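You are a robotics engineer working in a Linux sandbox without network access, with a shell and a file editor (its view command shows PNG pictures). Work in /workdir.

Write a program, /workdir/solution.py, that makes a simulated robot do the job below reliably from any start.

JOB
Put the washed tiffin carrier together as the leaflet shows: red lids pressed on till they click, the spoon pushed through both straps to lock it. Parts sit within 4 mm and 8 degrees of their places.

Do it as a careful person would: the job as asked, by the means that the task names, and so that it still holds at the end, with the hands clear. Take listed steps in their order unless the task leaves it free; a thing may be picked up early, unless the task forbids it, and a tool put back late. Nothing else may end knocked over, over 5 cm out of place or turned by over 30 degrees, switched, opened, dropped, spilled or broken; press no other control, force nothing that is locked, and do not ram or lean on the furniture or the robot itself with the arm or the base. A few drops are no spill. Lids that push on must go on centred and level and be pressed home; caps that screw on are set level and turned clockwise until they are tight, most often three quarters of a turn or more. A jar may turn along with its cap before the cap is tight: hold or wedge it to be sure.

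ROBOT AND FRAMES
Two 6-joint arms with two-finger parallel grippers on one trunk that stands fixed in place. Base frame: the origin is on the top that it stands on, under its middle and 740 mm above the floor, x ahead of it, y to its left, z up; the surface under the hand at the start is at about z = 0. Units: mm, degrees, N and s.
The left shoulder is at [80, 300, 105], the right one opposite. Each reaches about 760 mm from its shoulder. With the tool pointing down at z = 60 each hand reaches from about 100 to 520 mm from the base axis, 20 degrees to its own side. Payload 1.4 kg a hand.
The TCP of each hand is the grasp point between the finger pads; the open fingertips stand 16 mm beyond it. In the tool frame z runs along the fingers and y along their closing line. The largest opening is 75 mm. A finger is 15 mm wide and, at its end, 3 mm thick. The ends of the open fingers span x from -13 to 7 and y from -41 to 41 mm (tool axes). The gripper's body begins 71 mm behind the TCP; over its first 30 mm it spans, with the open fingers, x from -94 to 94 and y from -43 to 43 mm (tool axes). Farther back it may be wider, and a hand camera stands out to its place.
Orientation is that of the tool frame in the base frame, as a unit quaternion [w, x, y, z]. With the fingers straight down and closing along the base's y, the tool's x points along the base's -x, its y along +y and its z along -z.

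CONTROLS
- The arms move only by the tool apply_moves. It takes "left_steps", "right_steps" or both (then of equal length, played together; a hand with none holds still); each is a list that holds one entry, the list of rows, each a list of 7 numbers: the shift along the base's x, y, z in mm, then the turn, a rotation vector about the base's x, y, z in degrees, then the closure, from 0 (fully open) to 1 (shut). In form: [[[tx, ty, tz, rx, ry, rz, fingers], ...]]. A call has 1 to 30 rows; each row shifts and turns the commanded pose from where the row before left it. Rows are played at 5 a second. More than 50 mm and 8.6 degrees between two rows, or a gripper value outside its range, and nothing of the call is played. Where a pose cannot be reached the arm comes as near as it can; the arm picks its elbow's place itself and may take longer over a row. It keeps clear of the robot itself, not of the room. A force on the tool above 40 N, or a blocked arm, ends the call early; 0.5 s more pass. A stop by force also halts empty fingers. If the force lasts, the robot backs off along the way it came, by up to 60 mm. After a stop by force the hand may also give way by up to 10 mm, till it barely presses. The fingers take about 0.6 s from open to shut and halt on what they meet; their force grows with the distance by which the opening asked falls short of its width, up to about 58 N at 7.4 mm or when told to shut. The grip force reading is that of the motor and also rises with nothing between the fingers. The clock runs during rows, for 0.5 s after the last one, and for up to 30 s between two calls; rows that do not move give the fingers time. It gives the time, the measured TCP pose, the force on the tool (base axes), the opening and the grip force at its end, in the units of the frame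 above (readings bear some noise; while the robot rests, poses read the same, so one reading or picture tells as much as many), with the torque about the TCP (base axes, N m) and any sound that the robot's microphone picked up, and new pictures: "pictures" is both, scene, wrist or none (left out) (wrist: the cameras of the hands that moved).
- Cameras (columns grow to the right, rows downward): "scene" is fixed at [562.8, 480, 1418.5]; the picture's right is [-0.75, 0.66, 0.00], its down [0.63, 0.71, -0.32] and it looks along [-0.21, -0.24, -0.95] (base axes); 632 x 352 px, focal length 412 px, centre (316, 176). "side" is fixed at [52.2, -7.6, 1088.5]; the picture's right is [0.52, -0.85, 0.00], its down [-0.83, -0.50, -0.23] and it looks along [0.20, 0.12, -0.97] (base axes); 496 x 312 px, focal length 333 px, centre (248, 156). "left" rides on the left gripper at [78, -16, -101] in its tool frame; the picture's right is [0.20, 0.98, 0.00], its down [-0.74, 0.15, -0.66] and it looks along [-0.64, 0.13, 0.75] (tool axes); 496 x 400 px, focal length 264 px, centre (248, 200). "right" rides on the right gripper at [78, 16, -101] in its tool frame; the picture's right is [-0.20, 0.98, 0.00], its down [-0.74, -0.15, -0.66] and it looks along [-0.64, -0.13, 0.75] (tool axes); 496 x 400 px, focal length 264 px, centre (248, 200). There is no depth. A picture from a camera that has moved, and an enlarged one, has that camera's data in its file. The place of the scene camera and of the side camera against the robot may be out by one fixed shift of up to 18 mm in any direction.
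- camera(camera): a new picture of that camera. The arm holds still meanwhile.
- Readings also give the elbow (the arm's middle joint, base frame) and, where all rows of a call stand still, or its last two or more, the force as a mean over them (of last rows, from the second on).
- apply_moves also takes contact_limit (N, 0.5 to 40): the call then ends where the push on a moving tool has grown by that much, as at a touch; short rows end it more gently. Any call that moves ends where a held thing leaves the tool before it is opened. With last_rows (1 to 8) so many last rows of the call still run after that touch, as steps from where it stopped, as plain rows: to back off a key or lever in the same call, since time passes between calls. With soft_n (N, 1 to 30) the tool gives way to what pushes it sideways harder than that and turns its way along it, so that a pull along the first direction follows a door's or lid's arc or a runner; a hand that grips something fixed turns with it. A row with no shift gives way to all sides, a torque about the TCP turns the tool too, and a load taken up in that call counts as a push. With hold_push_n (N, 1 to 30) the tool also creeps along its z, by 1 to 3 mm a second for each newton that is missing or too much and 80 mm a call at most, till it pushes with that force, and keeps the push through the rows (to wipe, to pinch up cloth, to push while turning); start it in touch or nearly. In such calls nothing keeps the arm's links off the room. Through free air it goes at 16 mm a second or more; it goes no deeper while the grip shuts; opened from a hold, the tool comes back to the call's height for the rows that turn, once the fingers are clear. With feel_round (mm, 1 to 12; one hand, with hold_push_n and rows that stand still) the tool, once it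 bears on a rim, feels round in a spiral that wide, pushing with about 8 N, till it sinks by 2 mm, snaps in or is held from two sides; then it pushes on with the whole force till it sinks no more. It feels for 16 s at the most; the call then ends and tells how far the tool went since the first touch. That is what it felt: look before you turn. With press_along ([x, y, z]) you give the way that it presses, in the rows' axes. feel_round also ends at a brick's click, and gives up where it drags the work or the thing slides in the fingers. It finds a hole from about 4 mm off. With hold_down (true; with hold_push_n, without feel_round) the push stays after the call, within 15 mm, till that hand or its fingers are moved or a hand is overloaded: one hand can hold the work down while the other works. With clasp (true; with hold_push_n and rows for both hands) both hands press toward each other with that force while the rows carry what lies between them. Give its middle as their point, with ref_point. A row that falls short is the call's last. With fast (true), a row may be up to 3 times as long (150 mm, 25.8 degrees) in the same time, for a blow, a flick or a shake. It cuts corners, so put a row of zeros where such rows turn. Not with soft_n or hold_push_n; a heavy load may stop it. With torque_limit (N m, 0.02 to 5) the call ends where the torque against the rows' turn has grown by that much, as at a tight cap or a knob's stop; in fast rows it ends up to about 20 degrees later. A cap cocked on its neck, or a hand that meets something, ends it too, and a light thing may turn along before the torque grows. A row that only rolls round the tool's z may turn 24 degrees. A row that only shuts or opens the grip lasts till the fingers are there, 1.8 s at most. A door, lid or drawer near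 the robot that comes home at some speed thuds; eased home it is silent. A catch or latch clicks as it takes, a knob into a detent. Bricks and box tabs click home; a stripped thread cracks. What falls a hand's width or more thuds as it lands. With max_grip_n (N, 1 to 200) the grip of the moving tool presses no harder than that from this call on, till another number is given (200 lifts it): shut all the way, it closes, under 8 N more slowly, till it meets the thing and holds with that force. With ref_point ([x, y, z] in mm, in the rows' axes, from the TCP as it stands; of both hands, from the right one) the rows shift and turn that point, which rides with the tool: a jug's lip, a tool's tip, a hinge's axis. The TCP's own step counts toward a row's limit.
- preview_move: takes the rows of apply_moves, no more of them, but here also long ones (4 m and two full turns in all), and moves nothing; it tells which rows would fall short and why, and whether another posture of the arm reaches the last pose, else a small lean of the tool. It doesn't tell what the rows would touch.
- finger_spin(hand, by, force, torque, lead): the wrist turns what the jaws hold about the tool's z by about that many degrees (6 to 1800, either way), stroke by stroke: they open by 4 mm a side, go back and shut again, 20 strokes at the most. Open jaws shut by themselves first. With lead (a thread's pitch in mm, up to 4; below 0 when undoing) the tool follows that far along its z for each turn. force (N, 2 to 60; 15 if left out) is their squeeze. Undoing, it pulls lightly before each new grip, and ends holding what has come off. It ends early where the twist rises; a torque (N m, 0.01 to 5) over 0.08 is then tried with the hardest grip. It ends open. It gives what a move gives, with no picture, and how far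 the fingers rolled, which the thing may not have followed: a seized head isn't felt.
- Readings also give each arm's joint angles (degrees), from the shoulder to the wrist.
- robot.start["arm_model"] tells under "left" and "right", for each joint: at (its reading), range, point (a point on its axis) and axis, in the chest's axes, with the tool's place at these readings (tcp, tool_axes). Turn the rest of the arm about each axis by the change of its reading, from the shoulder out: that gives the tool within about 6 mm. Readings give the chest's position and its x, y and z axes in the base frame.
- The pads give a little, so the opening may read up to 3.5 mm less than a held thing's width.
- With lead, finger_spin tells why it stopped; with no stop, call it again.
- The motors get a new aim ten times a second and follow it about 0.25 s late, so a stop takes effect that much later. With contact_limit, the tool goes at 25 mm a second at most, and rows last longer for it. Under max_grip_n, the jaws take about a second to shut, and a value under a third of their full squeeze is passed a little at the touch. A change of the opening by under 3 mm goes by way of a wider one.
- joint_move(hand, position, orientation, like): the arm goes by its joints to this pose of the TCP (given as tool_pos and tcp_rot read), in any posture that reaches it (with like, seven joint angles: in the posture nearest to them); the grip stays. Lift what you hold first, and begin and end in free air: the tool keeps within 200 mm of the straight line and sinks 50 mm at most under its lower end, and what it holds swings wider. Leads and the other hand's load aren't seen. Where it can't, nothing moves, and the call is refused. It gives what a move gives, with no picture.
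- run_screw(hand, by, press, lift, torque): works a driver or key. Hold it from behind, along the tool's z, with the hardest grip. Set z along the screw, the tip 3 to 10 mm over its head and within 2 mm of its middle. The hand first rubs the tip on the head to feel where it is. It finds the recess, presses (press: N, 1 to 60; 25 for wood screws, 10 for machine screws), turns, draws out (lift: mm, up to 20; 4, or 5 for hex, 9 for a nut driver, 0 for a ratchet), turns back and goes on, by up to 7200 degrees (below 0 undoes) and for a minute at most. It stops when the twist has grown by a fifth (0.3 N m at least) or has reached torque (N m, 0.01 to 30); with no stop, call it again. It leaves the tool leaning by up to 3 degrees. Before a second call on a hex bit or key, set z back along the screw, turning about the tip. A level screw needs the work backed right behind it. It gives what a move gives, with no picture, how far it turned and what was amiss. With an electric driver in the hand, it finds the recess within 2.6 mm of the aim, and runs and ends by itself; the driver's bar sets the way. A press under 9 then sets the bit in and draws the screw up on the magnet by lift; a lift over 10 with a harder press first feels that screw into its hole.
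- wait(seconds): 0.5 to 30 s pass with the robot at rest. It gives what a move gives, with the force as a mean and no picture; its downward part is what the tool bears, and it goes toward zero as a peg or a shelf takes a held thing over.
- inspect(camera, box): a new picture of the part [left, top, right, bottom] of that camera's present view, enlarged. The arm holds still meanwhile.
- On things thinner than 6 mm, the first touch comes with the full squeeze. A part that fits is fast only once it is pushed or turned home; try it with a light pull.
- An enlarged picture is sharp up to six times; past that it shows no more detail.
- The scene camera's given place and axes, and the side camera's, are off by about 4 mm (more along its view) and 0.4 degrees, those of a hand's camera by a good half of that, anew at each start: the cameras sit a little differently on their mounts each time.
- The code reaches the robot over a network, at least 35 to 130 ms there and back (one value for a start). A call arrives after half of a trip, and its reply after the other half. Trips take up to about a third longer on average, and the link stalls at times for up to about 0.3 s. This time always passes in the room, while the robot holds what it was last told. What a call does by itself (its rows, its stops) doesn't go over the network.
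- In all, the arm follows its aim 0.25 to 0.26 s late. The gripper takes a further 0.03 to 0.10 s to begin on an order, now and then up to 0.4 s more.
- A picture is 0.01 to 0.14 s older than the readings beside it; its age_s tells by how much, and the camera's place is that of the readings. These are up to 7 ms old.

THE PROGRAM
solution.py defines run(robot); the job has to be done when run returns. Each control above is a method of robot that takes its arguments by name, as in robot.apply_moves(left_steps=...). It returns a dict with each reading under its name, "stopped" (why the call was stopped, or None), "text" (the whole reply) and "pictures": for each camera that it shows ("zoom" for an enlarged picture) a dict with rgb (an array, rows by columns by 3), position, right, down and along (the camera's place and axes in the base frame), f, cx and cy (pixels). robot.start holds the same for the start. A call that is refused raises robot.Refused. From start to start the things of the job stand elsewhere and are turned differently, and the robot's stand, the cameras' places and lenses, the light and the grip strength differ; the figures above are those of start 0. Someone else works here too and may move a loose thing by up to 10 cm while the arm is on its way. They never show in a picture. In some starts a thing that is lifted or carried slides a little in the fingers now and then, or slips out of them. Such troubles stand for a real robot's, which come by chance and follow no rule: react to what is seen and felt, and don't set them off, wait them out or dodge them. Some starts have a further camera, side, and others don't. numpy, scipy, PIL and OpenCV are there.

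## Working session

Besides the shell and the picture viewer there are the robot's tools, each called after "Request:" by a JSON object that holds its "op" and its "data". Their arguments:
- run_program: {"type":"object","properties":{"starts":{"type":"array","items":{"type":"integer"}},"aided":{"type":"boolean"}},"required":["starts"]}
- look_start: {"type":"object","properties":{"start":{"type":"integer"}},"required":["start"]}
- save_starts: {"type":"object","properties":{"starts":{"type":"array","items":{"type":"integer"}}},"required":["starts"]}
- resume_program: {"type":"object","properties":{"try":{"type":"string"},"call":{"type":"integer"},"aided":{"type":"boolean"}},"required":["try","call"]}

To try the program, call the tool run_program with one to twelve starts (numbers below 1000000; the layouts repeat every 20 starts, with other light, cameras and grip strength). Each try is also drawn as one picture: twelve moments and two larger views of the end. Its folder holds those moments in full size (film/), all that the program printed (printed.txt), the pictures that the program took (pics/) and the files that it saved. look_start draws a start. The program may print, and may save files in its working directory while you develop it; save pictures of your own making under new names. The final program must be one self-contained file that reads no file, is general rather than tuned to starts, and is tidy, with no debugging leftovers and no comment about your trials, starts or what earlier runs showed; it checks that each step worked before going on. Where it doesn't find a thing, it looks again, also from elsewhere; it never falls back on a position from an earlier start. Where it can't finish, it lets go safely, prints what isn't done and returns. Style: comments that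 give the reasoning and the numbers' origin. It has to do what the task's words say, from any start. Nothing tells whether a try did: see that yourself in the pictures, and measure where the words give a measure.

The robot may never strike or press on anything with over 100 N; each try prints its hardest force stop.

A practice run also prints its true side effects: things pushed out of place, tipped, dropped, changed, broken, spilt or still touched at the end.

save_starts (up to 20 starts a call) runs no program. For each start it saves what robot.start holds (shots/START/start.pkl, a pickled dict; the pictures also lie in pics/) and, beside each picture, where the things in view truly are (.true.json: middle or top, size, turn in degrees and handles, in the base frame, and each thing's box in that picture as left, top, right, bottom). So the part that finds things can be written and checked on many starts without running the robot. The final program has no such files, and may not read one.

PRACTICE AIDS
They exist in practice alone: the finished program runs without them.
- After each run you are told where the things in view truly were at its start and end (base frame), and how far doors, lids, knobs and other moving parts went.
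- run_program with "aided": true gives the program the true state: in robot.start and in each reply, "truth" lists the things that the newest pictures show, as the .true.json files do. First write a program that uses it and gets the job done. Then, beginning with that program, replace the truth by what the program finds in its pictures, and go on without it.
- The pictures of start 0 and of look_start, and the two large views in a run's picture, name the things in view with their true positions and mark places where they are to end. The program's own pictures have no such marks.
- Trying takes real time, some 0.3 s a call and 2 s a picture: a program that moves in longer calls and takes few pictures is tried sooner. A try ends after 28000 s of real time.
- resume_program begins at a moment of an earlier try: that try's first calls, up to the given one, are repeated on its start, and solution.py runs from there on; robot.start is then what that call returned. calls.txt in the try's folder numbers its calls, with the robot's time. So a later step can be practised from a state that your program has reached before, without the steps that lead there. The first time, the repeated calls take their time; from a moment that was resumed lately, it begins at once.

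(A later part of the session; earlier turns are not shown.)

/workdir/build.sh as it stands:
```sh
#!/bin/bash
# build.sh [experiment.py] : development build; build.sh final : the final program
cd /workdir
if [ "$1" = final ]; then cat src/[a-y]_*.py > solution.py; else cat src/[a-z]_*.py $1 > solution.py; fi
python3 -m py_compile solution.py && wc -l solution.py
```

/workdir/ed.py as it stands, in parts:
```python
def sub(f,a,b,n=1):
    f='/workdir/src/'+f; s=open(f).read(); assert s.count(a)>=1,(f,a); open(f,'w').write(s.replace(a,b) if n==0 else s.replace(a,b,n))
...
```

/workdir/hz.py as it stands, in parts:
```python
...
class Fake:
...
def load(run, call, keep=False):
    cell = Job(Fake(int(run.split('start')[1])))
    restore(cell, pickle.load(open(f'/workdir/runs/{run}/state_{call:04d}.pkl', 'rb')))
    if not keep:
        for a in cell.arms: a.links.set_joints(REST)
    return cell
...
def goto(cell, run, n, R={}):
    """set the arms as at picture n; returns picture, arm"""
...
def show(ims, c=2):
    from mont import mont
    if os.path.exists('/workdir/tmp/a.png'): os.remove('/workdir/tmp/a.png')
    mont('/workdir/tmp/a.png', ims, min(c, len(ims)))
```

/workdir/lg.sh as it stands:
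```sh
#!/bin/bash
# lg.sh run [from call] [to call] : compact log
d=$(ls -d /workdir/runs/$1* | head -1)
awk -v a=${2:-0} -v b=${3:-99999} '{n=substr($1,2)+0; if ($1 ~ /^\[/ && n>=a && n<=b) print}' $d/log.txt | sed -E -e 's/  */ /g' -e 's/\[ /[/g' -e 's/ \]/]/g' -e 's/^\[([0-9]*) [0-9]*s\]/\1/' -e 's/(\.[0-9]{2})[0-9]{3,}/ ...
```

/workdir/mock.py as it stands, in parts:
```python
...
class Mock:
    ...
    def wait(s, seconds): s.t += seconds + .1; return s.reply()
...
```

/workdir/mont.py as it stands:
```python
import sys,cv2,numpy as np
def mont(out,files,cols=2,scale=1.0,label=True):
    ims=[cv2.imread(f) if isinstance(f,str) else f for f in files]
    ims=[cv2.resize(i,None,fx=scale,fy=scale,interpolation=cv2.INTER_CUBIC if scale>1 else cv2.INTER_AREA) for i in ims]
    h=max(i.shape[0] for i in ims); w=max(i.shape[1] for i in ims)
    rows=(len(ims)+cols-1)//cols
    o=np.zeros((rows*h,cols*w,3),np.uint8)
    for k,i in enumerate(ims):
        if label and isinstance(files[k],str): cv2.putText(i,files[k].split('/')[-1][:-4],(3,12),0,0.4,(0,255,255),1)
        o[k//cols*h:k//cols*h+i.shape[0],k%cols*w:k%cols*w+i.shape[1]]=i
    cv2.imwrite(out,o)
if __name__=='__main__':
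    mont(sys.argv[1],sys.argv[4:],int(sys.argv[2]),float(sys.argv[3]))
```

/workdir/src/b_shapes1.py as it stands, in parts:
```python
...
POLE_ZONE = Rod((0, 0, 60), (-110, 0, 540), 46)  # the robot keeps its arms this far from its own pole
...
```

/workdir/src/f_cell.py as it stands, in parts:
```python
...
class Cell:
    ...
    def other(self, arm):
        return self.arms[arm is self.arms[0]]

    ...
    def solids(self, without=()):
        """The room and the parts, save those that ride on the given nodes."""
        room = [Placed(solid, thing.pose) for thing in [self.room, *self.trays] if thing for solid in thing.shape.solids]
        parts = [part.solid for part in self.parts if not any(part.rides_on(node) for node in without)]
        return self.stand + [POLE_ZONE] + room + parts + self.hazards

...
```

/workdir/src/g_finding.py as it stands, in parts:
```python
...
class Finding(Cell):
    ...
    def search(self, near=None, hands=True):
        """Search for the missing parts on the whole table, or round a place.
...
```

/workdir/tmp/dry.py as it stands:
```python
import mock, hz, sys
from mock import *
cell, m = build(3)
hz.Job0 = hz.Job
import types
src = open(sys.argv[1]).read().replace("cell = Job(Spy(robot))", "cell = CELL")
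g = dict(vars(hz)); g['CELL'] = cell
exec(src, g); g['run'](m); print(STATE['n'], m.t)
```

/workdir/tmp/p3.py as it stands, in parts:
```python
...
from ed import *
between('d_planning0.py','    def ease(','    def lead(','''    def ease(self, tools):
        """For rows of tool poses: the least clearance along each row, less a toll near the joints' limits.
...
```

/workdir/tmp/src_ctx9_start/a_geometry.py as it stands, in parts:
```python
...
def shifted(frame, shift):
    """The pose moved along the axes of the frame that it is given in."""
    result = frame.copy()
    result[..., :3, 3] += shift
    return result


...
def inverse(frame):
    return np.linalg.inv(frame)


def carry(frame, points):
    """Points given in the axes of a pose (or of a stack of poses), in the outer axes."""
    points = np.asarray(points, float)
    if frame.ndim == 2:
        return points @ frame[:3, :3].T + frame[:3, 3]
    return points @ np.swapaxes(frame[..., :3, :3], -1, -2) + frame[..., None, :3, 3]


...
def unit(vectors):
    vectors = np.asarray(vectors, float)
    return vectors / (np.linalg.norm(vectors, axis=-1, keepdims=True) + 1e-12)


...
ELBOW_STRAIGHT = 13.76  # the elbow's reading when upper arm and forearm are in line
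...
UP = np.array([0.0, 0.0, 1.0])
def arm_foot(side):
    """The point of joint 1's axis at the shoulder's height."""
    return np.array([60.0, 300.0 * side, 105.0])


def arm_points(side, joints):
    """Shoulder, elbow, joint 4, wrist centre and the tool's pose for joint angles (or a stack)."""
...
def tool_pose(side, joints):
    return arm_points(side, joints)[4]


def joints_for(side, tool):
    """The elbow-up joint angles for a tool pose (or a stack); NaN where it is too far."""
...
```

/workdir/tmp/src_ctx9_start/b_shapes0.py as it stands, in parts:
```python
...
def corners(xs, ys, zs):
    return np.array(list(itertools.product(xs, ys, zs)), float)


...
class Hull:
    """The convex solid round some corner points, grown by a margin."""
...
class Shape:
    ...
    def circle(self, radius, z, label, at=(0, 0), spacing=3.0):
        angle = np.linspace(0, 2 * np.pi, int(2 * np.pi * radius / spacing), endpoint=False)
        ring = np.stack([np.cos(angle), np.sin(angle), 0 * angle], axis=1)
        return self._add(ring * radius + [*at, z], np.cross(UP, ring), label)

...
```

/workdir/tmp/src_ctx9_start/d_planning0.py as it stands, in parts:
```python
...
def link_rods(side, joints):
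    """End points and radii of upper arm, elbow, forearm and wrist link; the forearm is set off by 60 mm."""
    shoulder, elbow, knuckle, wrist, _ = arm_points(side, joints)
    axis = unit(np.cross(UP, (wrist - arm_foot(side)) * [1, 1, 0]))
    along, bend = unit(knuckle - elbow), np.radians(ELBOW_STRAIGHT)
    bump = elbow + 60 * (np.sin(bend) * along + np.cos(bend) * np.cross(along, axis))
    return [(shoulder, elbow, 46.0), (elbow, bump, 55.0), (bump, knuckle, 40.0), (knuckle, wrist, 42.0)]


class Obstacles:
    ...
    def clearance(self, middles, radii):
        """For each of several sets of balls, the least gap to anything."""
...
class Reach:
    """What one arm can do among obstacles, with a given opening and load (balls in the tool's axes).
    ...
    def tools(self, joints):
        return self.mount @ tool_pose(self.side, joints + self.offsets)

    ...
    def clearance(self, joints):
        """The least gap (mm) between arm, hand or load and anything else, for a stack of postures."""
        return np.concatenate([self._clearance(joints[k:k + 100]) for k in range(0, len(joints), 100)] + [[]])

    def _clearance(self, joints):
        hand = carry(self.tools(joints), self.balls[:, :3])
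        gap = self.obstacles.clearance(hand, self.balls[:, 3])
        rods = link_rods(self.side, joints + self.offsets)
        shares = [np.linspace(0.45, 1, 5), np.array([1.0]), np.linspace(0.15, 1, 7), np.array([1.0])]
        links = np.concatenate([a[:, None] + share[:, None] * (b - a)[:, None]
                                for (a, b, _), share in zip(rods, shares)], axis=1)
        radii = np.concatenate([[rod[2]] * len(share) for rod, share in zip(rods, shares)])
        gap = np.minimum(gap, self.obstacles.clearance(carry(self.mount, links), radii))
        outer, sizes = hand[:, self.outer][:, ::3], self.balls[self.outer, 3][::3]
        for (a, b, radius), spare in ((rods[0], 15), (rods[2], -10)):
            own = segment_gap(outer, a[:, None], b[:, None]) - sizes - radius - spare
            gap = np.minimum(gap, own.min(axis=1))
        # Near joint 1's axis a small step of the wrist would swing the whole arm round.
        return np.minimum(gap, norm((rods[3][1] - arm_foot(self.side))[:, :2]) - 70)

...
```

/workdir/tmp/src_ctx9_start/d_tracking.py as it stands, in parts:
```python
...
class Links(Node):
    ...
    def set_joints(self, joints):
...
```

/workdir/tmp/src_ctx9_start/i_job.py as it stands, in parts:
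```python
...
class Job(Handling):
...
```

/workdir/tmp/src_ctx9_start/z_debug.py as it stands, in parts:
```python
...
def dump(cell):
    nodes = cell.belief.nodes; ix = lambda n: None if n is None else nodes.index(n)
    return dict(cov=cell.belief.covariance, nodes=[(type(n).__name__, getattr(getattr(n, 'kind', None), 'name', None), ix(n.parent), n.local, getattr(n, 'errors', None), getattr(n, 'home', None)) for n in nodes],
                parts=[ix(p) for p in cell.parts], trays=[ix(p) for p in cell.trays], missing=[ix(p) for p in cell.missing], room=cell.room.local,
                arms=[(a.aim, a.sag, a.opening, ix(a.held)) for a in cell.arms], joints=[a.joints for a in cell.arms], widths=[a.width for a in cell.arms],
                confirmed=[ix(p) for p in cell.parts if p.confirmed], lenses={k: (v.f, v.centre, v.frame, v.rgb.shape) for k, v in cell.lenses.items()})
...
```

```bash
cd /workdir && cat mock.py | head -70; grep -n "no view" tmp/h/log.txt
```

```text
# kinematic mock with perfect vision: python3 mock.py layouts... (V=1 verbose)
from hz import *
import hz, sys, json, time, re
os.chdir('/workdir/tmp/h')
NAMES = {'tiffin frame': FRAME, 'two-well tin': TWO_WELL_TIN, 'pickle pot': POT, 'deep grooved tin': GROOVED_TIN, 'long divider': LONG_DIVIDER, 'short divider': SHORT_DIVIDER, 'flat inner lid': FLAT_LID, 'black-knobbed lid': KNOB_LID, 'carrying handle': HANDLE, 'locking spoon': SPOON, 'pickle pot lid': POT_LID}
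def truth(st):
    out = {}
    for f in glob.glob(f'/workdir/shots/{st}/pics/*.true.json'):
        for x in json.load(open(f))['things']: out[(x['name'], tuple(x['centre']))] = x
    return [(NAMES[x['name']], x['centre'], x['yaw'], x['foot_top_z'][0]) for x in out.values()]
class Mock:
    class Refused(Exception): pass
    truth = None
    def __init__(s, n):
        s.start = pickle.load(open(f'/workdir/shots/{n}/start.pkl', 'rb')); s.t = 0; s.pics = 0; s.seat = None; s.T = {}; s.w = {}; s.F = {}
        for a in SIDE:
            w, x, y, z = s.start[f'{a}_tcp_rot']; s.T[a] = pose(s.start[f'{a}_tool_pos'], Rotation.from_quat([x, y, z, w]).as_matrix()); s.w[a] = 75.
    def reply(s):
        r = dict(stopped=None, time_s=s.t)
        for arm in s.cell.arms:
            a = arm.name; T = s.T[a]; F = np.zeros(3)
            if arm.held and s.seat and s.seat.part is arm.held:
                home = s.seat.pose @ s.seat.on_way(s.seat.way, 0); off = (inverse(home) @ T @ arm.held.local)[:3, 3]; d = off @ s.seat.axis
                if d < 0 and norm(off) < 15 and s.seat.kind is not SPOON:
                    T = shifted(T, -d * UP); F = -4 * d * UP
                    if s.seat.clicks: r['heard'] = 'snap'
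            x, y, z, w = Rotation.from_matrix(T[:3, :3]).as_quat(); q = joints_for(arm.side, T)
            if not np.isfinite(q).all(): raise RuntimeError('unreachable')
            r.update({f'{a}_tool_pos': T[:3, 3], f'{a}_tcp_rot': [w, x, y, z], f'{a}_joint angles': np.insert(q, 2, 0), f'{a}_grip_width': s.w[a], f'{a}_contact_force': F})
        return r
    def apply_moves(s, **k):
        for arm in s.cell.arms:
            a = arm.name
            for row in k.get(f'{a}_steps', [[]])[0]:
                if norm(np.array(row[:3])) > 50 or norm(np.array(row[3:6])) > 8.6: raise s.Refused('row too long')
                s.T[a] = pose(s.T[a][:3, 3] + row[:3], rotation(row[3:6]) @ s.T[a][:3, :3]); s.w[a] = 75 * (1 - row[6]); s.t += .2
                if row[6] == 1: s.w[a] = max(s.target.kind.width - 1, 1.5) if not arm.held else max(arm.held.kind.width - 1, 1.5)
        s.t += .6; return s.reply()
    def wait(s, seconds): s.t += seconds + .1; return s.reply()
def build(n):
    m = Mock(n); cell = m.cell = Job(Spy(m)); things = truth(n); B = n in (4, 7, 9, 16, 17, 19); sh = np.array((-50, -150, 0)) * B
    lids = [(POT_LID, np.append(np.array(re.findall(r'-?[\d.]+', l.split('[')[2])[:2], float), 0), 0, None) for f in glob.glob(f'/workdir/runs/0*_start{n}/log.txt') + glob.glob(f'/workdir/runs/0*_start{n+20}/log.txt') for l in open(f) if 'found red lid' in l]
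    for l in lids:
        if sum(t[0] is POT_LID for t in things) < 4 and all(norm(np.array(t[1][:2]) - l[1][:2]) > 40 for t in things): things.append(l)
    add = lambda kind, parent, T: cell.belief.add(Part(kind, parent, T), *np.zeros(6))
    cell.trays = [add(YELLOW_TRAY, None, upright(*(370, 410, 0) + sh)), add(CREAM_TRAY, None, upright(*(370, -130 - 20 * (n == 8), 0) + sh))]
    cell.room = Part(ROOM, cell.trays[0], inverse(cell.trays[0].pose) @ upright(*(550, 150, 0) + sh))
    for kind, c, yaw, z in things:
        cell.parts.append(add(kind, None, upright(*c[:2], cell.floor_at(np.array((*c[:2], 0.)))[0] + 10 * (kind is SPOON), yaw)))
        if kind in FIXTURES: cell.parts.append(add(FIXTURES[kind], cell.parts[-1], np.eye(4)))
    while sum(p.kind is POT_LID for p in cell.parts) < 4: cell.parts.append(add(POT_LID, None, min(cell.stands(Part(POT_LID, None, np.eye(4)))[:30], key=lambda p: p[1, 3])))
    cell.everything = cell.trays + cell.parts; cell.belief.covariance *= 1e-3
    def snap(name, box=None):
        m.pics += 1; lens = cell.lenses[name]
        if box is None: return lens
        p = copy.copy(lens); k = lens.width / (box[2] - box[0]); p.f = lens.f * k; p.centre = (lens.centre - box[:2]) * k; return p
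    def see(picture, camera, part, *a, **k): return cell.in_view(picture, camera, part) > 0.15
    def pick(arm, part, grip): m.target = part; return Job.pick(cell, arm, part, grip)
    def place(arm, seat):
        m.seat = seat
        try: return Job.place(cell, arm, seat)
        finally: m.seat = None
    def refind(part): print('   REFIND', part.kind.name); cell.parts = cell.parts
    cell.snap, cell.see, cell.pick, cell.place, cell.refind, cell.survey = snap, see, pick, place, refind, lambda kinds: [cell.rest(a) for a in cell.arms]
    return cell, m
if __name__ == '__main__':
    V = int(os.environ.get('V', 0)); hz.save_state = lambda c: None
    def quiet(*a):
        t = ' '.join(str(round(x, 1) if isinstance(x, float) else x) for x in a)
        if t.startswith(('TROUBLE', 'move')) or V and not t.startswith(('    glide', '   truth', '   width')): print('  ', t[:170])
```

```bash
cd /workdir && python3 - <<'EOF'
s=open('mock.py').read()
s=s.replace("    def wait(s, seconds)","    def preview_move(s, **k): return dict(text='every row is in reach')\n    def wait(s, seconds)")
open('mock.py','w').write(s)
EOF
time python3 tmp/dry.py /workdir/e13.py 2>&1 | tail; ./build.sh e13.py
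```

```text
no view [ 112.77 -103.08  482.73] [-0.86 -0.51  0.  ]
no view [ 112.77 -103.08  482.73] [-0.39 -0.79 -0.47]
no view [  60. -300.   90.] [-0.34 -0.84 -0.42]
29 91.60000000000062
2709 solution.py
real	0m12.267s
user	0m15.386s
sys	0m0.084s
```

Request:
{"op": "run_program", "data": {"starts": [0]}}

```text
start 0: the program ran to its end; ended at 174 s after 551 calls; force stops 0; side effects: none; picture: runs/026_start0/film.png
truly, at the start (base frame, mm): tiffin frame middle [350.0, 150.0, 92.0], turned -90.0 degrees; two-well tin middle [290.0, 330.0, 28.0], turned -50.0 degrees; pickle pot middle [149.0, -2.0, 15.0], turned -73.0 degrees; pickle pot middle [112.0, -107.0, 15.0], turned 62.0 degrees; two-well tin middle [290.0, 490.0, 28.0], turned -50.0 degrees; pickle pot middle [374.0, -381.0, 15.0], turned -99.0 degrees; pickle pot middle [295.0, -219.0, 19.0], turned -90.0 degrees; deep grooved tin middle [450.0, 330.0, 33.0], turned -50.0 degrees; long divider middle [495.0, -180.0, 18.0], turned -90.0 degrees; short divider middle [445.0, -180.0, 18.0], turned -90.0 degrees; flat inner lid middle [468.0, -25.0, 11.0], turned -90.0 degrees; black-knobbed lid middle [450.0, 490.0, 15.0], turned -90.0 degrees; carrying handle middle [340.0, -287.0, 32.0], turned 0.0 degrees; locking spoon middle [235.0, -90.0, 14.0], turned -90.0 degrees; pickle pot lid middle [368.0, 15.0, 9.0], turned -90.0 degrees; pickle pot lid middle [309.0, -64.0, 9.0], turned 92.0 degrees
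truly, at the end (base frame, mm): tiffin frame middle [350.0, 150.0, 92.0], turned -90.0 degrees; two-well tin middle [290.0, 330.0, 28.0], turned -50.0 degrees; pickle pot middle [149.0, -2.0, 15.0], turned -73.0 degrees; pickle pot middle [112.0, -107.0, 15.0], turned 62.0 degrees; two-well tin middle [290.0, 490.0, 28.0], turned -50.0 degrees; pickle pot middle [374.0, -381.0, 15.0], turned -99.0 degrees; pickle pot middle [295.0, -219.0, 19.0], turned -90.0 degrees; deep grooved tin middle [450.0, 330.0, 33.0], turned -50.0 degrees; long divider middle [495.0, -180.0, 18.0], turned -90.0 degrees; short divider middle [445.0, -180.0, 18.0], turned -90.0 degrees; flat inner lid middle [468.0, -25.0, 11.0], turned -90.0 degrees; black-knobbed lid middle [450.0, 490.0, 15.0], turned -90.0 degrees; carrying handle middle [340.0, -287.0, 32.0], turned 0.0 degrees; locking spoon middle [235.0, -90.0, 14.0], turned -90.0 degrees; pickle pot lid middle [368.0, 15.0, 9.0], turned -90.0 degrees; pickle pot lid middle [309.0, -64.0, 9.0], turned 92.0 degrees
```

```bash
cd /workdir && cat > tmp/t5.py <<'EOF'
from hz import *
S = pickle.load(open('runs/026_start0/shots.pkl','rb')); ims=[]
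def ball(im, s, c, r, col):
    p = carry(inverse(s['cam']), c); px = s['centre'] + s['f']*p[:2]/p[2]
    if p[2] > 30: cv2.circle(im, tuple(px.round().astype(int).tolist()), int(s['f']*r/p[2]), col, 1, cv2.LINE_AA)
for s in S:
    im = (255*(s['rgb'][..., ::-1]/255.)**0.6).astype(np.uint8).copy()
    for a,b,r in link_rods(-1, s['q'])[2:]:
        for c in (a,b): ball(im, s, c, r, (0,255,0)); ball(im, s, c, 2, (0,0,255))
    ims.append(im)
print(len(ims), [i.shape for i in ims]); show([i for i in ims if i.shape[0]==400][:6], 3)
EOF
python3 tmp/t5.py; cat runs/026_start0/log.txt | head
```

```text
12 [(400, 496, 3), (400, 496, 3), (352, 632, 3), (312, 496, 3), (400, 496, 3), (352, 632, 3), (312, 496, 3), (400, 496, 3), (400, 496, 3), (352, 632, 3), (312, 496, 3), (400, 496, 3)]
[18 38s] no view [ 113.44 -101.28  482.89] [-0.86 -0.51  0.  ]
[18 38s] no view [ 113.44 -101.28  482.89] [-0.39 -0.79 -0.47]
[34 73s] no view [  60. -300.   90.] [-0.34 -0.84 -0.42]
```

View /workdir/tmp/a.png

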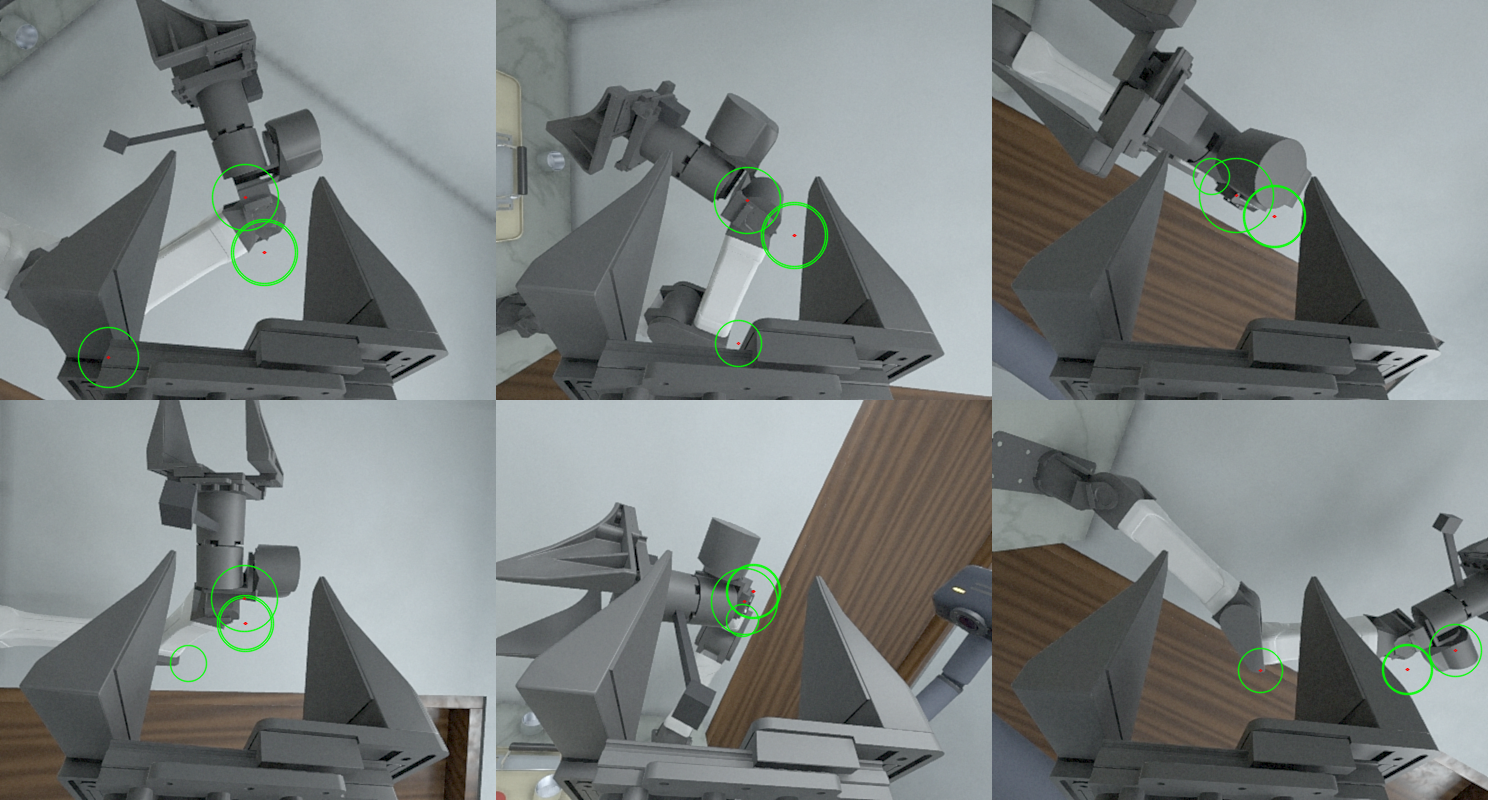

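```bash
cd /workdir && cp -r src tmp/src_ctx10_start && python3 - <<'EOF'
from ed import *
sub('d_planning0.py','''    """End points and radii of upper arm, elbow, forearm and wrist link; the forearm is set off by 60 mm."""
    shoulder, elbow, knuckle, wrist, _ = arm_points(side, joints)
    axis = unit(np.cross(UP, (wrist - arm_foot(side)) * [1, 1, 0]))
    along, bend = unit(knuckle - elbow), np.radians(ELBOW_STRAIGHT)
    bump = elbow + 60 * (np.sin(bend) * along + np.cos(bend) * np.cross(along, axis))
    return [(shoulder, elbow, 46.0), (elbow, bump, 55.0), (bump, knuckle, 40.0), (knuckle, wrist, 42.0)]
''','''    """End points and radii of upper arm, elbow, forearm, wrist link and the motor of joint 5.

    The forearm is set off by 60 mm, and that motor stands out by 100 mm along its axis.
    """
    shoulder, elbow, knuckle, wrist, _ = arm_points(side, joints)
    axis = unit(np.cross(UP, (wrist - arm_foot(side)) * [1, 1, 0]))
    along, bend = unit(knuckle - elbow), np.radians(ELBOW_STRAIGHT)
    bump = elbow + 60 * (np.sin(bend) * along + np.cos(bend) * np.cross(along, axis))
    motor = wrist + 72 * np.cross(unit(wrist - knuckle), axis)
    return [(shoulder, elbow, 46.0), (elbow, bump, 55.0), (bump, knuckle, 40.0), (knuckle, wrist, 42.0), (wrist, motor, 43.0)]
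''')
sub('d_planning0.py','np.linspace(0.15, 1, 7), np.array([1.0])]','np.linspace(0.15, 1, 7), np.array([1.0]), np.array([0.5, 1.0])]')
EOF
cat > tmp/t6.py <<'EOF'
from hz import *
import re
np.set_printoptions(suppress=True, precision=1, linewidth=200)
print([ (a.round(),b.round()) for a,b,_ in link_rods(-1, np.array([0,25,72,83,90,0.]))])
out = pickle.load(open('runs/026_start0/probe.pkl','rb')) 
cell = Job(Fake(0)); rows=[]
for k,(side, qs, oq, text) in enumerate(out):
    arm = cell.arms[side<0]; cell.other(arm).links.set_joints(oq)
    m = re.search(r'\(row (\d+): ([^;)]*)', text)
    own = Reach(side, np.zeros(6), np.eye(4), cell.stand+[POLE_ZONE], 75).clearance(qs)
    oth = Reach(side, np.zeros(6), np.eye(4), cell.other(arm).solids(), 75).clearance(qs)
    n = int(m.group(1)) if m else None
    rows.append((k, n, m and m.group(2), own, oth, qs, side))
for what, col in (("robot's body", 3), ('other arm', 4)):
    v = np.array([(r[col][r[1]-1], r[col][r[1]]) for r in rows if r[1] and r[1]>10 and what in r[2]])
    print(what, len(v), np.percentile(v[:,1], (0,10,25,50,75,90,95,100)))
    print(np.sort(v[:,1])[::-1][:25])
import collections; print(collections.Counter((r[2], r[1] and r[1]>10) for r in rows))
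pickle.dump(rows, open('tmp/rows.pkl','wb'))
EOF
python3 tmp/t6.py
```

```text
[(array([  80., -300.,  105.]), array([ 192., -300.,  344.])), (array([ 192., -300.,  344.]), array([ 199., -300.,  404.])), (array([ 199., -300.,  404.]), array([ 442., -300.,  374.])), (array([ 442., -300.,  374.]), array([ 442., -300.,  300.])), (array([ 442., -300.,  300.]), array([ 514., -300.,  300.]))]
robot's body 23 [-13.    0.6   3.2  12.1  16.4  18.   20.6  23.2]
[ 23.2  20.9  18.1  17.4  16.6  16.5  16.2  15.8  13.7  12.9  12.1  12.1  12.   11.4  11.4   5.4   3.8   2.6   2.4   0.6   0.6  -3.8 -13. ]
other arm 175 [-28.5 -23.5 -18.4  -9.3  -2.6   1.2   4.6   7.4]
[7.4 6.6 6.2 5.7 5.6 5.6 5.4 4.7 4.6 4.6 2.3 2.  1.6 1.5 1.5 1.4 1.3 1.3 1.2 1.1 0.7 0.6 0.4 0.4 0.1]
Counter({(None, None): 290, ('the arm would meet the other arm', True): 175, ("the arm would meet the robot's body", True): 23, ('the arm would meet the other arm', False): 13, ("the arm would meet the robot's body", False): 9})
```

```bash
cd /workdir && cat > tmp/t7.py <<'EOF'
from hz import *
np.set_printoptions(suppress=True, precision=0, linewidth=200)
rows = pickle.load(open('tmp/rows.pkl','rb'))[:300]
def zone(side, r, top, plate):
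    ring = [(60 + r*np.cos(a), side*300 + r*np.sin(a), z) for a in np.linspace(0, 2*np.pi, 12, endpoint=False) for z in (0, top)]
    return Hull(np.vstack([ring, corners((24, 96), (side*200, side*400), (0, plate))]))
def test(r, top, plate):
    bad=[]; good=[]
    for k,n,why,own,oth,qs,side in rows:
        if n and n<=10: continue
        R = Reach(side, np.zeros(6), np.eye(4), [zone(side, r, top, plate)], 75)
        hand = carry(R.tools(qs[9:]), R.balls[:, :3]); g = np.minimum(R.obstacles.clearance(hand, R.balls[:, 3]), own[9:])
        if n: bad.append(g[n-9]); good.append(g[:n-9].min())
        else: good.append(g.min())
    return np.array(bad), np.array(good)
for k,n,why,own,oth,qs,side in rows:
    if n and n>10:
        T = tool_pose(side, qs[n]); print(k, round(own[n]), (carry(T, [(84,-16*side,-110)])[0]-(60,300*side,0))*(1,side,1), (T[:3,3]-(60,300*side,0))*(1,side,1), qs[n])
for a in ((45,60,20),(45,75,20),(50,90,20),(50,75,40),(55,90,40), (55,110,40),(60,130,30)):
    b,g = test(*a); print(a, np.sort(b)[::-1][:8], 'free but <0:', (g<0).sum(), '<4:', (g<4).sum(), len(g))
EOF
python3 tmp/t7.py
```

```text
10 12 [-136.  103.  153.] [-97. 137.  23.] [-95. -14. 145.  54. 105. -71.]
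15 5 [ 36. 166. 144.] [-37. 148.  27.] [-123.  -16.  142.   57.   86.   58.]
22 18 [   5. -114.   70.] [ 130. -163.   31.] [ 61. -34. 154.  29. 109.  27.]
32 17 [ 91. 175. 126.] [ 19. 168.   7.] [-104.  -13.  145.   50.   84.   69.]
40 16 [-69.  78. 195.] [-49. 135.  69.] [-91. -11. 131.  71.  97. -36.]
49 11 [ 31. 100.  72.] [-84. 147.   7.] [-114.  -32.  155.   37.  105.   34.]
56 -4 [ 28. 101.  69.] [-108.   99.   38.] [-112.  -49.  156.   52.  124.   56.]
77 12 [-80. -96.  48.] [  44. -154.   21.] [101. -41. 158.  45. 128.  63.]
81 14 [-144.   78.   56.] [-38. 161.  22.] [-128.  -19.  146.   58.   52.  -98.]
98 21 [-147.  -96.   54.] [ -29. -167.   33.] [130. -23. 148.  57. 134.  93.]
103 23 [109. 130.  37.] [-20. 180.  22.] [-67. -23. 152.  47. 136.  83.]
114 12 [117. 147. 167.] [ 70. 145.  36.] [-97. -13. 143.  59.  73.  64.]
127 -13 [  75. -174.  130.] [  -3. -170.   15.] [110. -18. 146.  52.  94. -84.]
134 13 [151. -70. 149.] [  96. -121.   32.] [ 74. -22. 145.  58.  95. -76.]
185 3 [-154.   99.  142.] [-79. 136.  31.] [-103.  -24.  145.   59.   91.  -88.]
199 1 [-180. -123.  128.] [ -86. -132.   25.] [112. -24. 146.  59.  95.  97.]
202 1 [-163.  -90.  142.] [ -75. -126.   41.] [110. -26. 143.  62.  95.  78.]
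205 2 [-149. -138.  141.] [ -59. -147.   35.] [ 99. -23. 143.  60.  93.  83.]
273 11 [-118.   -8.   56.] [ -81. -138.   25.] [144. -43. 158.  45. 125.  57.]
275 16 [-52. 124. 173.] [ 14. 151.  53.] [-64. -17. 137.  64.  96. -54.]
285 17 [137. 152. 164.] [ 92. 147.  32.] [-91. -15. 145.  55.  71.  74.]
288 16 [ 89. 174.  60.] [-38. 175.   1.] [-90. -18. 148.  45. 117.  81.]
291 4 [98. 17. 92.] [ 67. 133.  21.] [-58. -36. 153.  46. 104.  37.]
(45, 60, 20) [22. 21. 18. 17. 16. 16. 16. 15.] free but <0: 17 <4: 30 291
(45, 75, 20) [21. 21. 18. 16. 16. 16. 16. 15.] free but <0: 17 <4: 30 291
(50, 90, 20) [18. 17. 17. 16. 16. 15. 15. 14.] free but <0: 17 <4: 30 291
(50, 75, 40) [14.  9.  9.  9.  8.  6.  6.  6.] free but <0: 18 <4: 39 291
(55, 90, 40) [13.  9.  8.  7.  7.  6.  6.  6.] free but <0: 21 <4: 45 291
(55, 110, 40) [11.  8.  8.  6.  6.  5.  5.  5.] free but <0: 25 <4: 47 291
(60, 130, 30) [12. 11. 10.  8.  8.  7.  6.  5.] free but <0: 29 <4: 48 291
```

```bash
cd /workdir && cat >> tmp/t7.py <<'EOF'
def zone(side, r, top, plate, w=10):
    ring = [(60 + r*np.cos(a), side*300 + r*np.sin(a), z) for a in np.linspace(0, 2*np.pi, 8, endpoint=False) for z in (top,)]
    return Hull(np.vstack([ring, corners((24-w, 96+w), (side*(200-w), side*(400+w)), (0, plate))]))
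for a in ((55,110,30),(55,110,40),(60,120,40)):
    b,g = test(*a); print(a, np.sort(b)[::-1][:8], 'free but <0:', (g<0).sum(), '<4:', (g<4).sum(), len(g))
    for run, st, n, dz in (('025_start28', 1087, 1099, 14), ('025_start27', 799, 810, 4)):
        cell = load(run, st, keep=True); p, arm = goto(cell, run, n)
        print('   ', Reach(-1, np.zeros(6), np.eye(4), [zone(-1, *a)], 66).clearance(joints_for(-1, shifted(tool_pose(-1, arm.joints), -dz*UP))[None]))
EOF
python3 tmp/t7.py | tail -9;  W=150 ./lg.sh 025_start23 425 520 | grep -v "glide.*F \[-\?[0-9]\. -\?[0-9]\. -\?[0-9]\.\] $" 
```

```text
(55, 110, 30) [9. 5. 4. 3. 3. 2. 1. 1.] free but <0: 40 <4: 65 291
    [-21.]
    [4.]
(55, 110, 40) [ 4.  0. -1. -1. -2. -2. -4. -4.] free but <0: 55 <4: 79 291
    [-21.]
    [-1.]
(60, 120, 40) [ 2. -1. -2. -3. -3. -4. -4. -4.] free but <0: 61 <4: 89 291
    [-21.]
    [-3.]
426 see 426 deep tin: OK 0.82/1/336 0.82/0/338 [-0.1 0.1 -0.3 -0. -0. 0.] sd [0.4 0.3 0.3]
436 see 436 deep tin: OK 0.09/0/338 0.70/19/109 [19.5 2.5 7.9 2. -20.3 6.] sd [0.3 0.2 0.2]
446 glide l z=136.6 miss [2.4 0. -3.8] 0.3 F [-0. 6. 10.] 
447 glide l z=120.5 miss [5.3 0.7 -3.7] 1.0 F [-2. 4. 10.] 
453 see 453 deep tin: NO 0.21/3/100 0.63/7/87 [10.2 -4.4 -5.9 -5. -14.7 2.4] sd [0.5 0.3 0.4]
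453 see 453 frame: OK 0.72/13/110 [-4.8 -2.3 0.4 0.2 0. -1.6] sd [2.3 2.2 1.9]
461 TROUBLE the deep tin isn't seen in the hand
463 PLACE left deep tin
465 see 465 deep tin: NO 0.34/15/101 0.58/9/79 [16.6 -9.3 -9.3 -7.6 -10.2 -3.4] sd [0.5 0.3 0.4]
465 TROUBLE the deep tin isn't seen in the hand
465 PLACE left deep tin
467 see 467 deep tin: OK 0.35/16/101 0.65/25/101 [11.5 -11.9 -14.4 -11.7 -17.1 -2.5] sd [0.5 0.3 0.4]
467 TROUBLE the deep tin sits badly in the hand
467 PLACE left deep tin
469 see 469 deep tin: OK 0.63/4/101 0.68/4/98 [-0.7 0.2 0.4 0.1 -0. 0.3] sd [0.4 0.3 0.4]
469 way 1 0 12.0
472 see 472 two-well tin: OK 0.49/36/318 0.67/3/363 [12.2 -2.1 0.3 -0.1 0.1 -3.8] sd [1.2 1.2 0.9]
472 see 472 red lid: OK 0.97/18/131 [-0.1 0.9 -1.3 0.1 -0. -0.1] sd [0.5 0.6 0.8]
472 see 472 red lid: OK 0.98/30/92 [1.9 0.6 -0.9 -0.2 0.1 -0.7] sd [0.4 0.7 0.8]
472 see 472 frame: OK 0.76/20/325 [0.9 0.1 -0.1 -0. 0.4 0.9] sd [0.4 0.5 0.6]
472 way 1 0 12.0
475 see 475 deep tin: OK 0.64/3/101 0.76/4/97 [-0.4 0.2 0.2 0.3 0.2 0.2] sd [0.3 0.2 0.2]
485 see 485 deep tin: OK 0.19/2/101 0.76/6/129 [8.3 3.3 9.1 3.9 -5.8 0.8] sd [0.3 0.2 0.2]
502 see 502 deep tin: NO 0.30/5/117 0.47/5/97 [-8.7 2.3 -2. 1.4 0.5 0.9] sd [0.3 0.2 0.2]
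502 see 502 two-well tin: OK 0.65/6/126 0.65/4/117 [-0.5 6.4 -0.1 0.8 0.3 -0.1] sd [2.8 2.8 2.3]
502 see 502 frame: OK 0.81/14/115 [1.8 0.5 0.2 -0. -0.2 2.2] sd [2.5 0.4 0.3]
506 reply {'stopped': 'stopped in row 4 (left hand): the held thing left the tool; the commanded pose is now the measured one', 'stopped in row 4 (lef
507 TROUBLE the deep tin isn't where it was
```

```bash
cd /workdir && W=150 ./lg.sh 025_start23 405 462 | cut -c1-130; S=1 C=3 python3 vs.py 025_start23 412 426 436 453 467 485
```

```text
405 glide l z=86.0 miss [1.6 -1.9 -4.4] 1.0 F [7. 3. 2.] 
406 glide l z=86.0 miss [2.2 -2.1 -3.8] 1.0 F [6. 2. 1.] 
407 glide l z=86.0 miss [1.2 -2.6 -4.2] 1.0 F [-3. -1. -3.] 
408 glide l z=86.0 miss [1.2 -2.1 -4.1] 0.9 F [3. 1. 0.] 
409 glide l z=86.0 miss [3. -2.1 -2.9] 1.0 F [6. 3. 1.] 
410 glide l z=86.0 miss [2.9 -2.3 -2.8] 1.0 F [3. 2. -0.] 
411 glide l z=75.1 miss [3.6 -1.2 -3.7] 1.1 F [0. 2. 2.] 
412 glide l z=64.2 miss [2.9 -2.2 -3.9] 1.1 F [-2. -1. 2.] 
413 glide l z=61.2 miss [2. -2.1 -4.] 1.0 F [-0. 0. 2.] 
414 glide l z=61.2 miss [2.2 -2.1 -3.1] 1.1 F [-0. 1. 2.] 
415 glide l z=61.2 miss [2.3 -2.1 -3.] 1.1 F [0. -0. 2.] 
417 glide l z=93.6 miss [0.6 -2.3 -3.2] 0.6 F [-5. -3. -3.] 
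418 glide l z=123.6 miss [0.2 -1. -5.] 0.5 F [-7. -3. -5.] 
418 width 2.1
418 PLACE left deep tin
420 see 420 deep tin: OK 0.81/7/335 0.81/2/336 [1.8 -0.3 -0.1 0.1 0.4 -3.6] sd [3.1 2.2 2.3]
420 way 1 0 12.0
423 see 423 two-well tin: OK 0.81/1/279 0.81/1/276 [-0.2 -0. 0.2 -0.1 0.1 -0.2] sd [1.3 1.4 0.8]
423 see 423 red lid: OK 0.95/2/131 [0.2 -0. -0.5 -0. -0. 0.] sd [0.5 0.5 0.7]
423 see 423 red lid: OK 0.95/3/84 [-1.2 0.4 -0.2 -0. 0.2 -0.] sd [0.8 0.9 0.7]
423 see 423 frame: OK 0.77/0/317 [-0. 0. 0. -0.1 0. -0.1] sd [0.5 0.5 0.6]
423 way 1 0 12.0
426 see 426 deep tin: OK 0.82/1/336 0.82/0/338 [-0.1 0.1 -0.3 -0. -0. 0.] sd [0.4 0.3 0.3]
427 glide l z=194.5 miss [5.1 -5.8 1.1] 4.2 F [2. -1. 3.] 
428 glide l z=194.5 miss [3.9 -4.2 0.6] 2.5 F [2. -1. 2.] 
429 glide l z=194.5 miss [4. -2.8 1.3] 1.8 F [1. -1. 2.] 
430 glide l z=194.5 miss [3.5 -2.1 0.6] 1.4 F [-3. -1. -3.] 
431 glide l z=194.5 miss [3.8 -1.9 0.4] 1.4 F [-0. -1. -0.] 
432 glide l z=194.5 miss [3.8 -1.9 0.4] 1.4 F [1. -1. -1.] 
433 glide l z=169.6 miss [6. -1.9 -0.8] 1.4 F [3. 1. 9.] 
434 glide l z=144.6 miss [1.5 6.7 -4.3] 1.4 F [3. -2. 7.] 
436 see 436 deep tin: OK 0.09/0/338 0.70/19/109 [19.5 2.5 7.9 2. -20.3 6.] sd [0.3 0.2 0.2]
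437 glide l z=144.6 miss [4.8 0.8 -3.6] 0.8 F [2. -2. 5.] 
438 glide l z=144.6 miss [4.7 0.5 -3.3] 0.8 F [-1. -2. 3.] 
439 glide l z=144.6 miss [3.9 -0.4 -2.3] 1.1 F [-0. -2. 3.] 
440 glide l z=144.6 miss [3.9 -0.3 -2.3] 1.0 F [1. -2. 4.] 
441 glide l z=144.6 miss [3.4 -0.7 -2.6] 1.0 F [-2. -2. 1.] 
442 glide l z=144.6 miss [3.5 -0.6 -2.7] 1.0 F [-2. -3. 0.] 
443 glide l z=142.6 miss [2.9 -0.2 -2.9] 1.0 F [0. 0. 6.] 
444 glide l z=140.6 miss [2.6 0. -3.9] 1.2 F [1. -1. 8.] 
445 glide l z=138.6 miss [1.8 -0.1 -3.8] 0.8 F [1. 1. 9.] 
446 glide l z=136.6 miss [2.4 0. -3.8] 0.3 F [-0. 6. 10.] 
447 glide l z=120.5 miss [5.3 0.7 -3.7] 1.0 F [-2. 4. 10.] 
448 glide l z=104.3 miss [5.1 -1. 0.8] 1.2 F [0. -0. 1.] 
449 glide l z=88.2 miss [4.1 -1.7 1.7] 1.1 F [2. -2. 1.] 
450 glide l z=72.0 miss [4. -2.7 0.8] 1.1 F [-0. -3. 1.] 
451 glide l z=55.9 miss [5. -0.1 -3.] 1.0 F [1. 3. 7.] 
453 see 453 deep tin: NO 0.21/3/100 0.63/7/87 [10.2 -4.4 -5.9 -5. -14.7 2.4] sd [0.5 0.3 0.4]
453 see 453 frame: OK 0.72/13/110 [-4.8 -2.3 0.4 0.2 0. -1.6] sd [2.3 2.2 1.9]
454 glide l z=75.5 miss [0.6 -3. 0.9] 0.6 F [-3. -2. -4.] 
455 glide l z=92.5 miss [2.8 -3.2 1.9] 1.1 F [-1. 0. -5.] 
456 glide l z=109.5 miss [3.4 -3.4 1.5] 1.3 F [-2. -0. -4.] 
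457 glide l z=126.5 miss [4.5 -2.9 1.4] 1.2 F [-2. -0. -5.] 
458 glide l z=143.5 miss [5.3 -2.3 0.5] 1.4 F [-2. -0. -5.] 
459 glide l z=160.5 miss [5. -2.5 0.1] 1.4 F [-1. 1. -5.] 
460 glide l z=177.5 miss [4.7 -3.3 1.3] 1.5 F [-2. -0. -5.] 
461 glide l z=194.5 miss [4.3 -3.2 1.1] 1.5 F [0. -1. -4.] 
461 TROUBLE the deep tin isn't seen in the hand
462 glide l z=272.0 miss [4.1 -1.8 1.] 1.0 F [-2. -1. -5.] 
```

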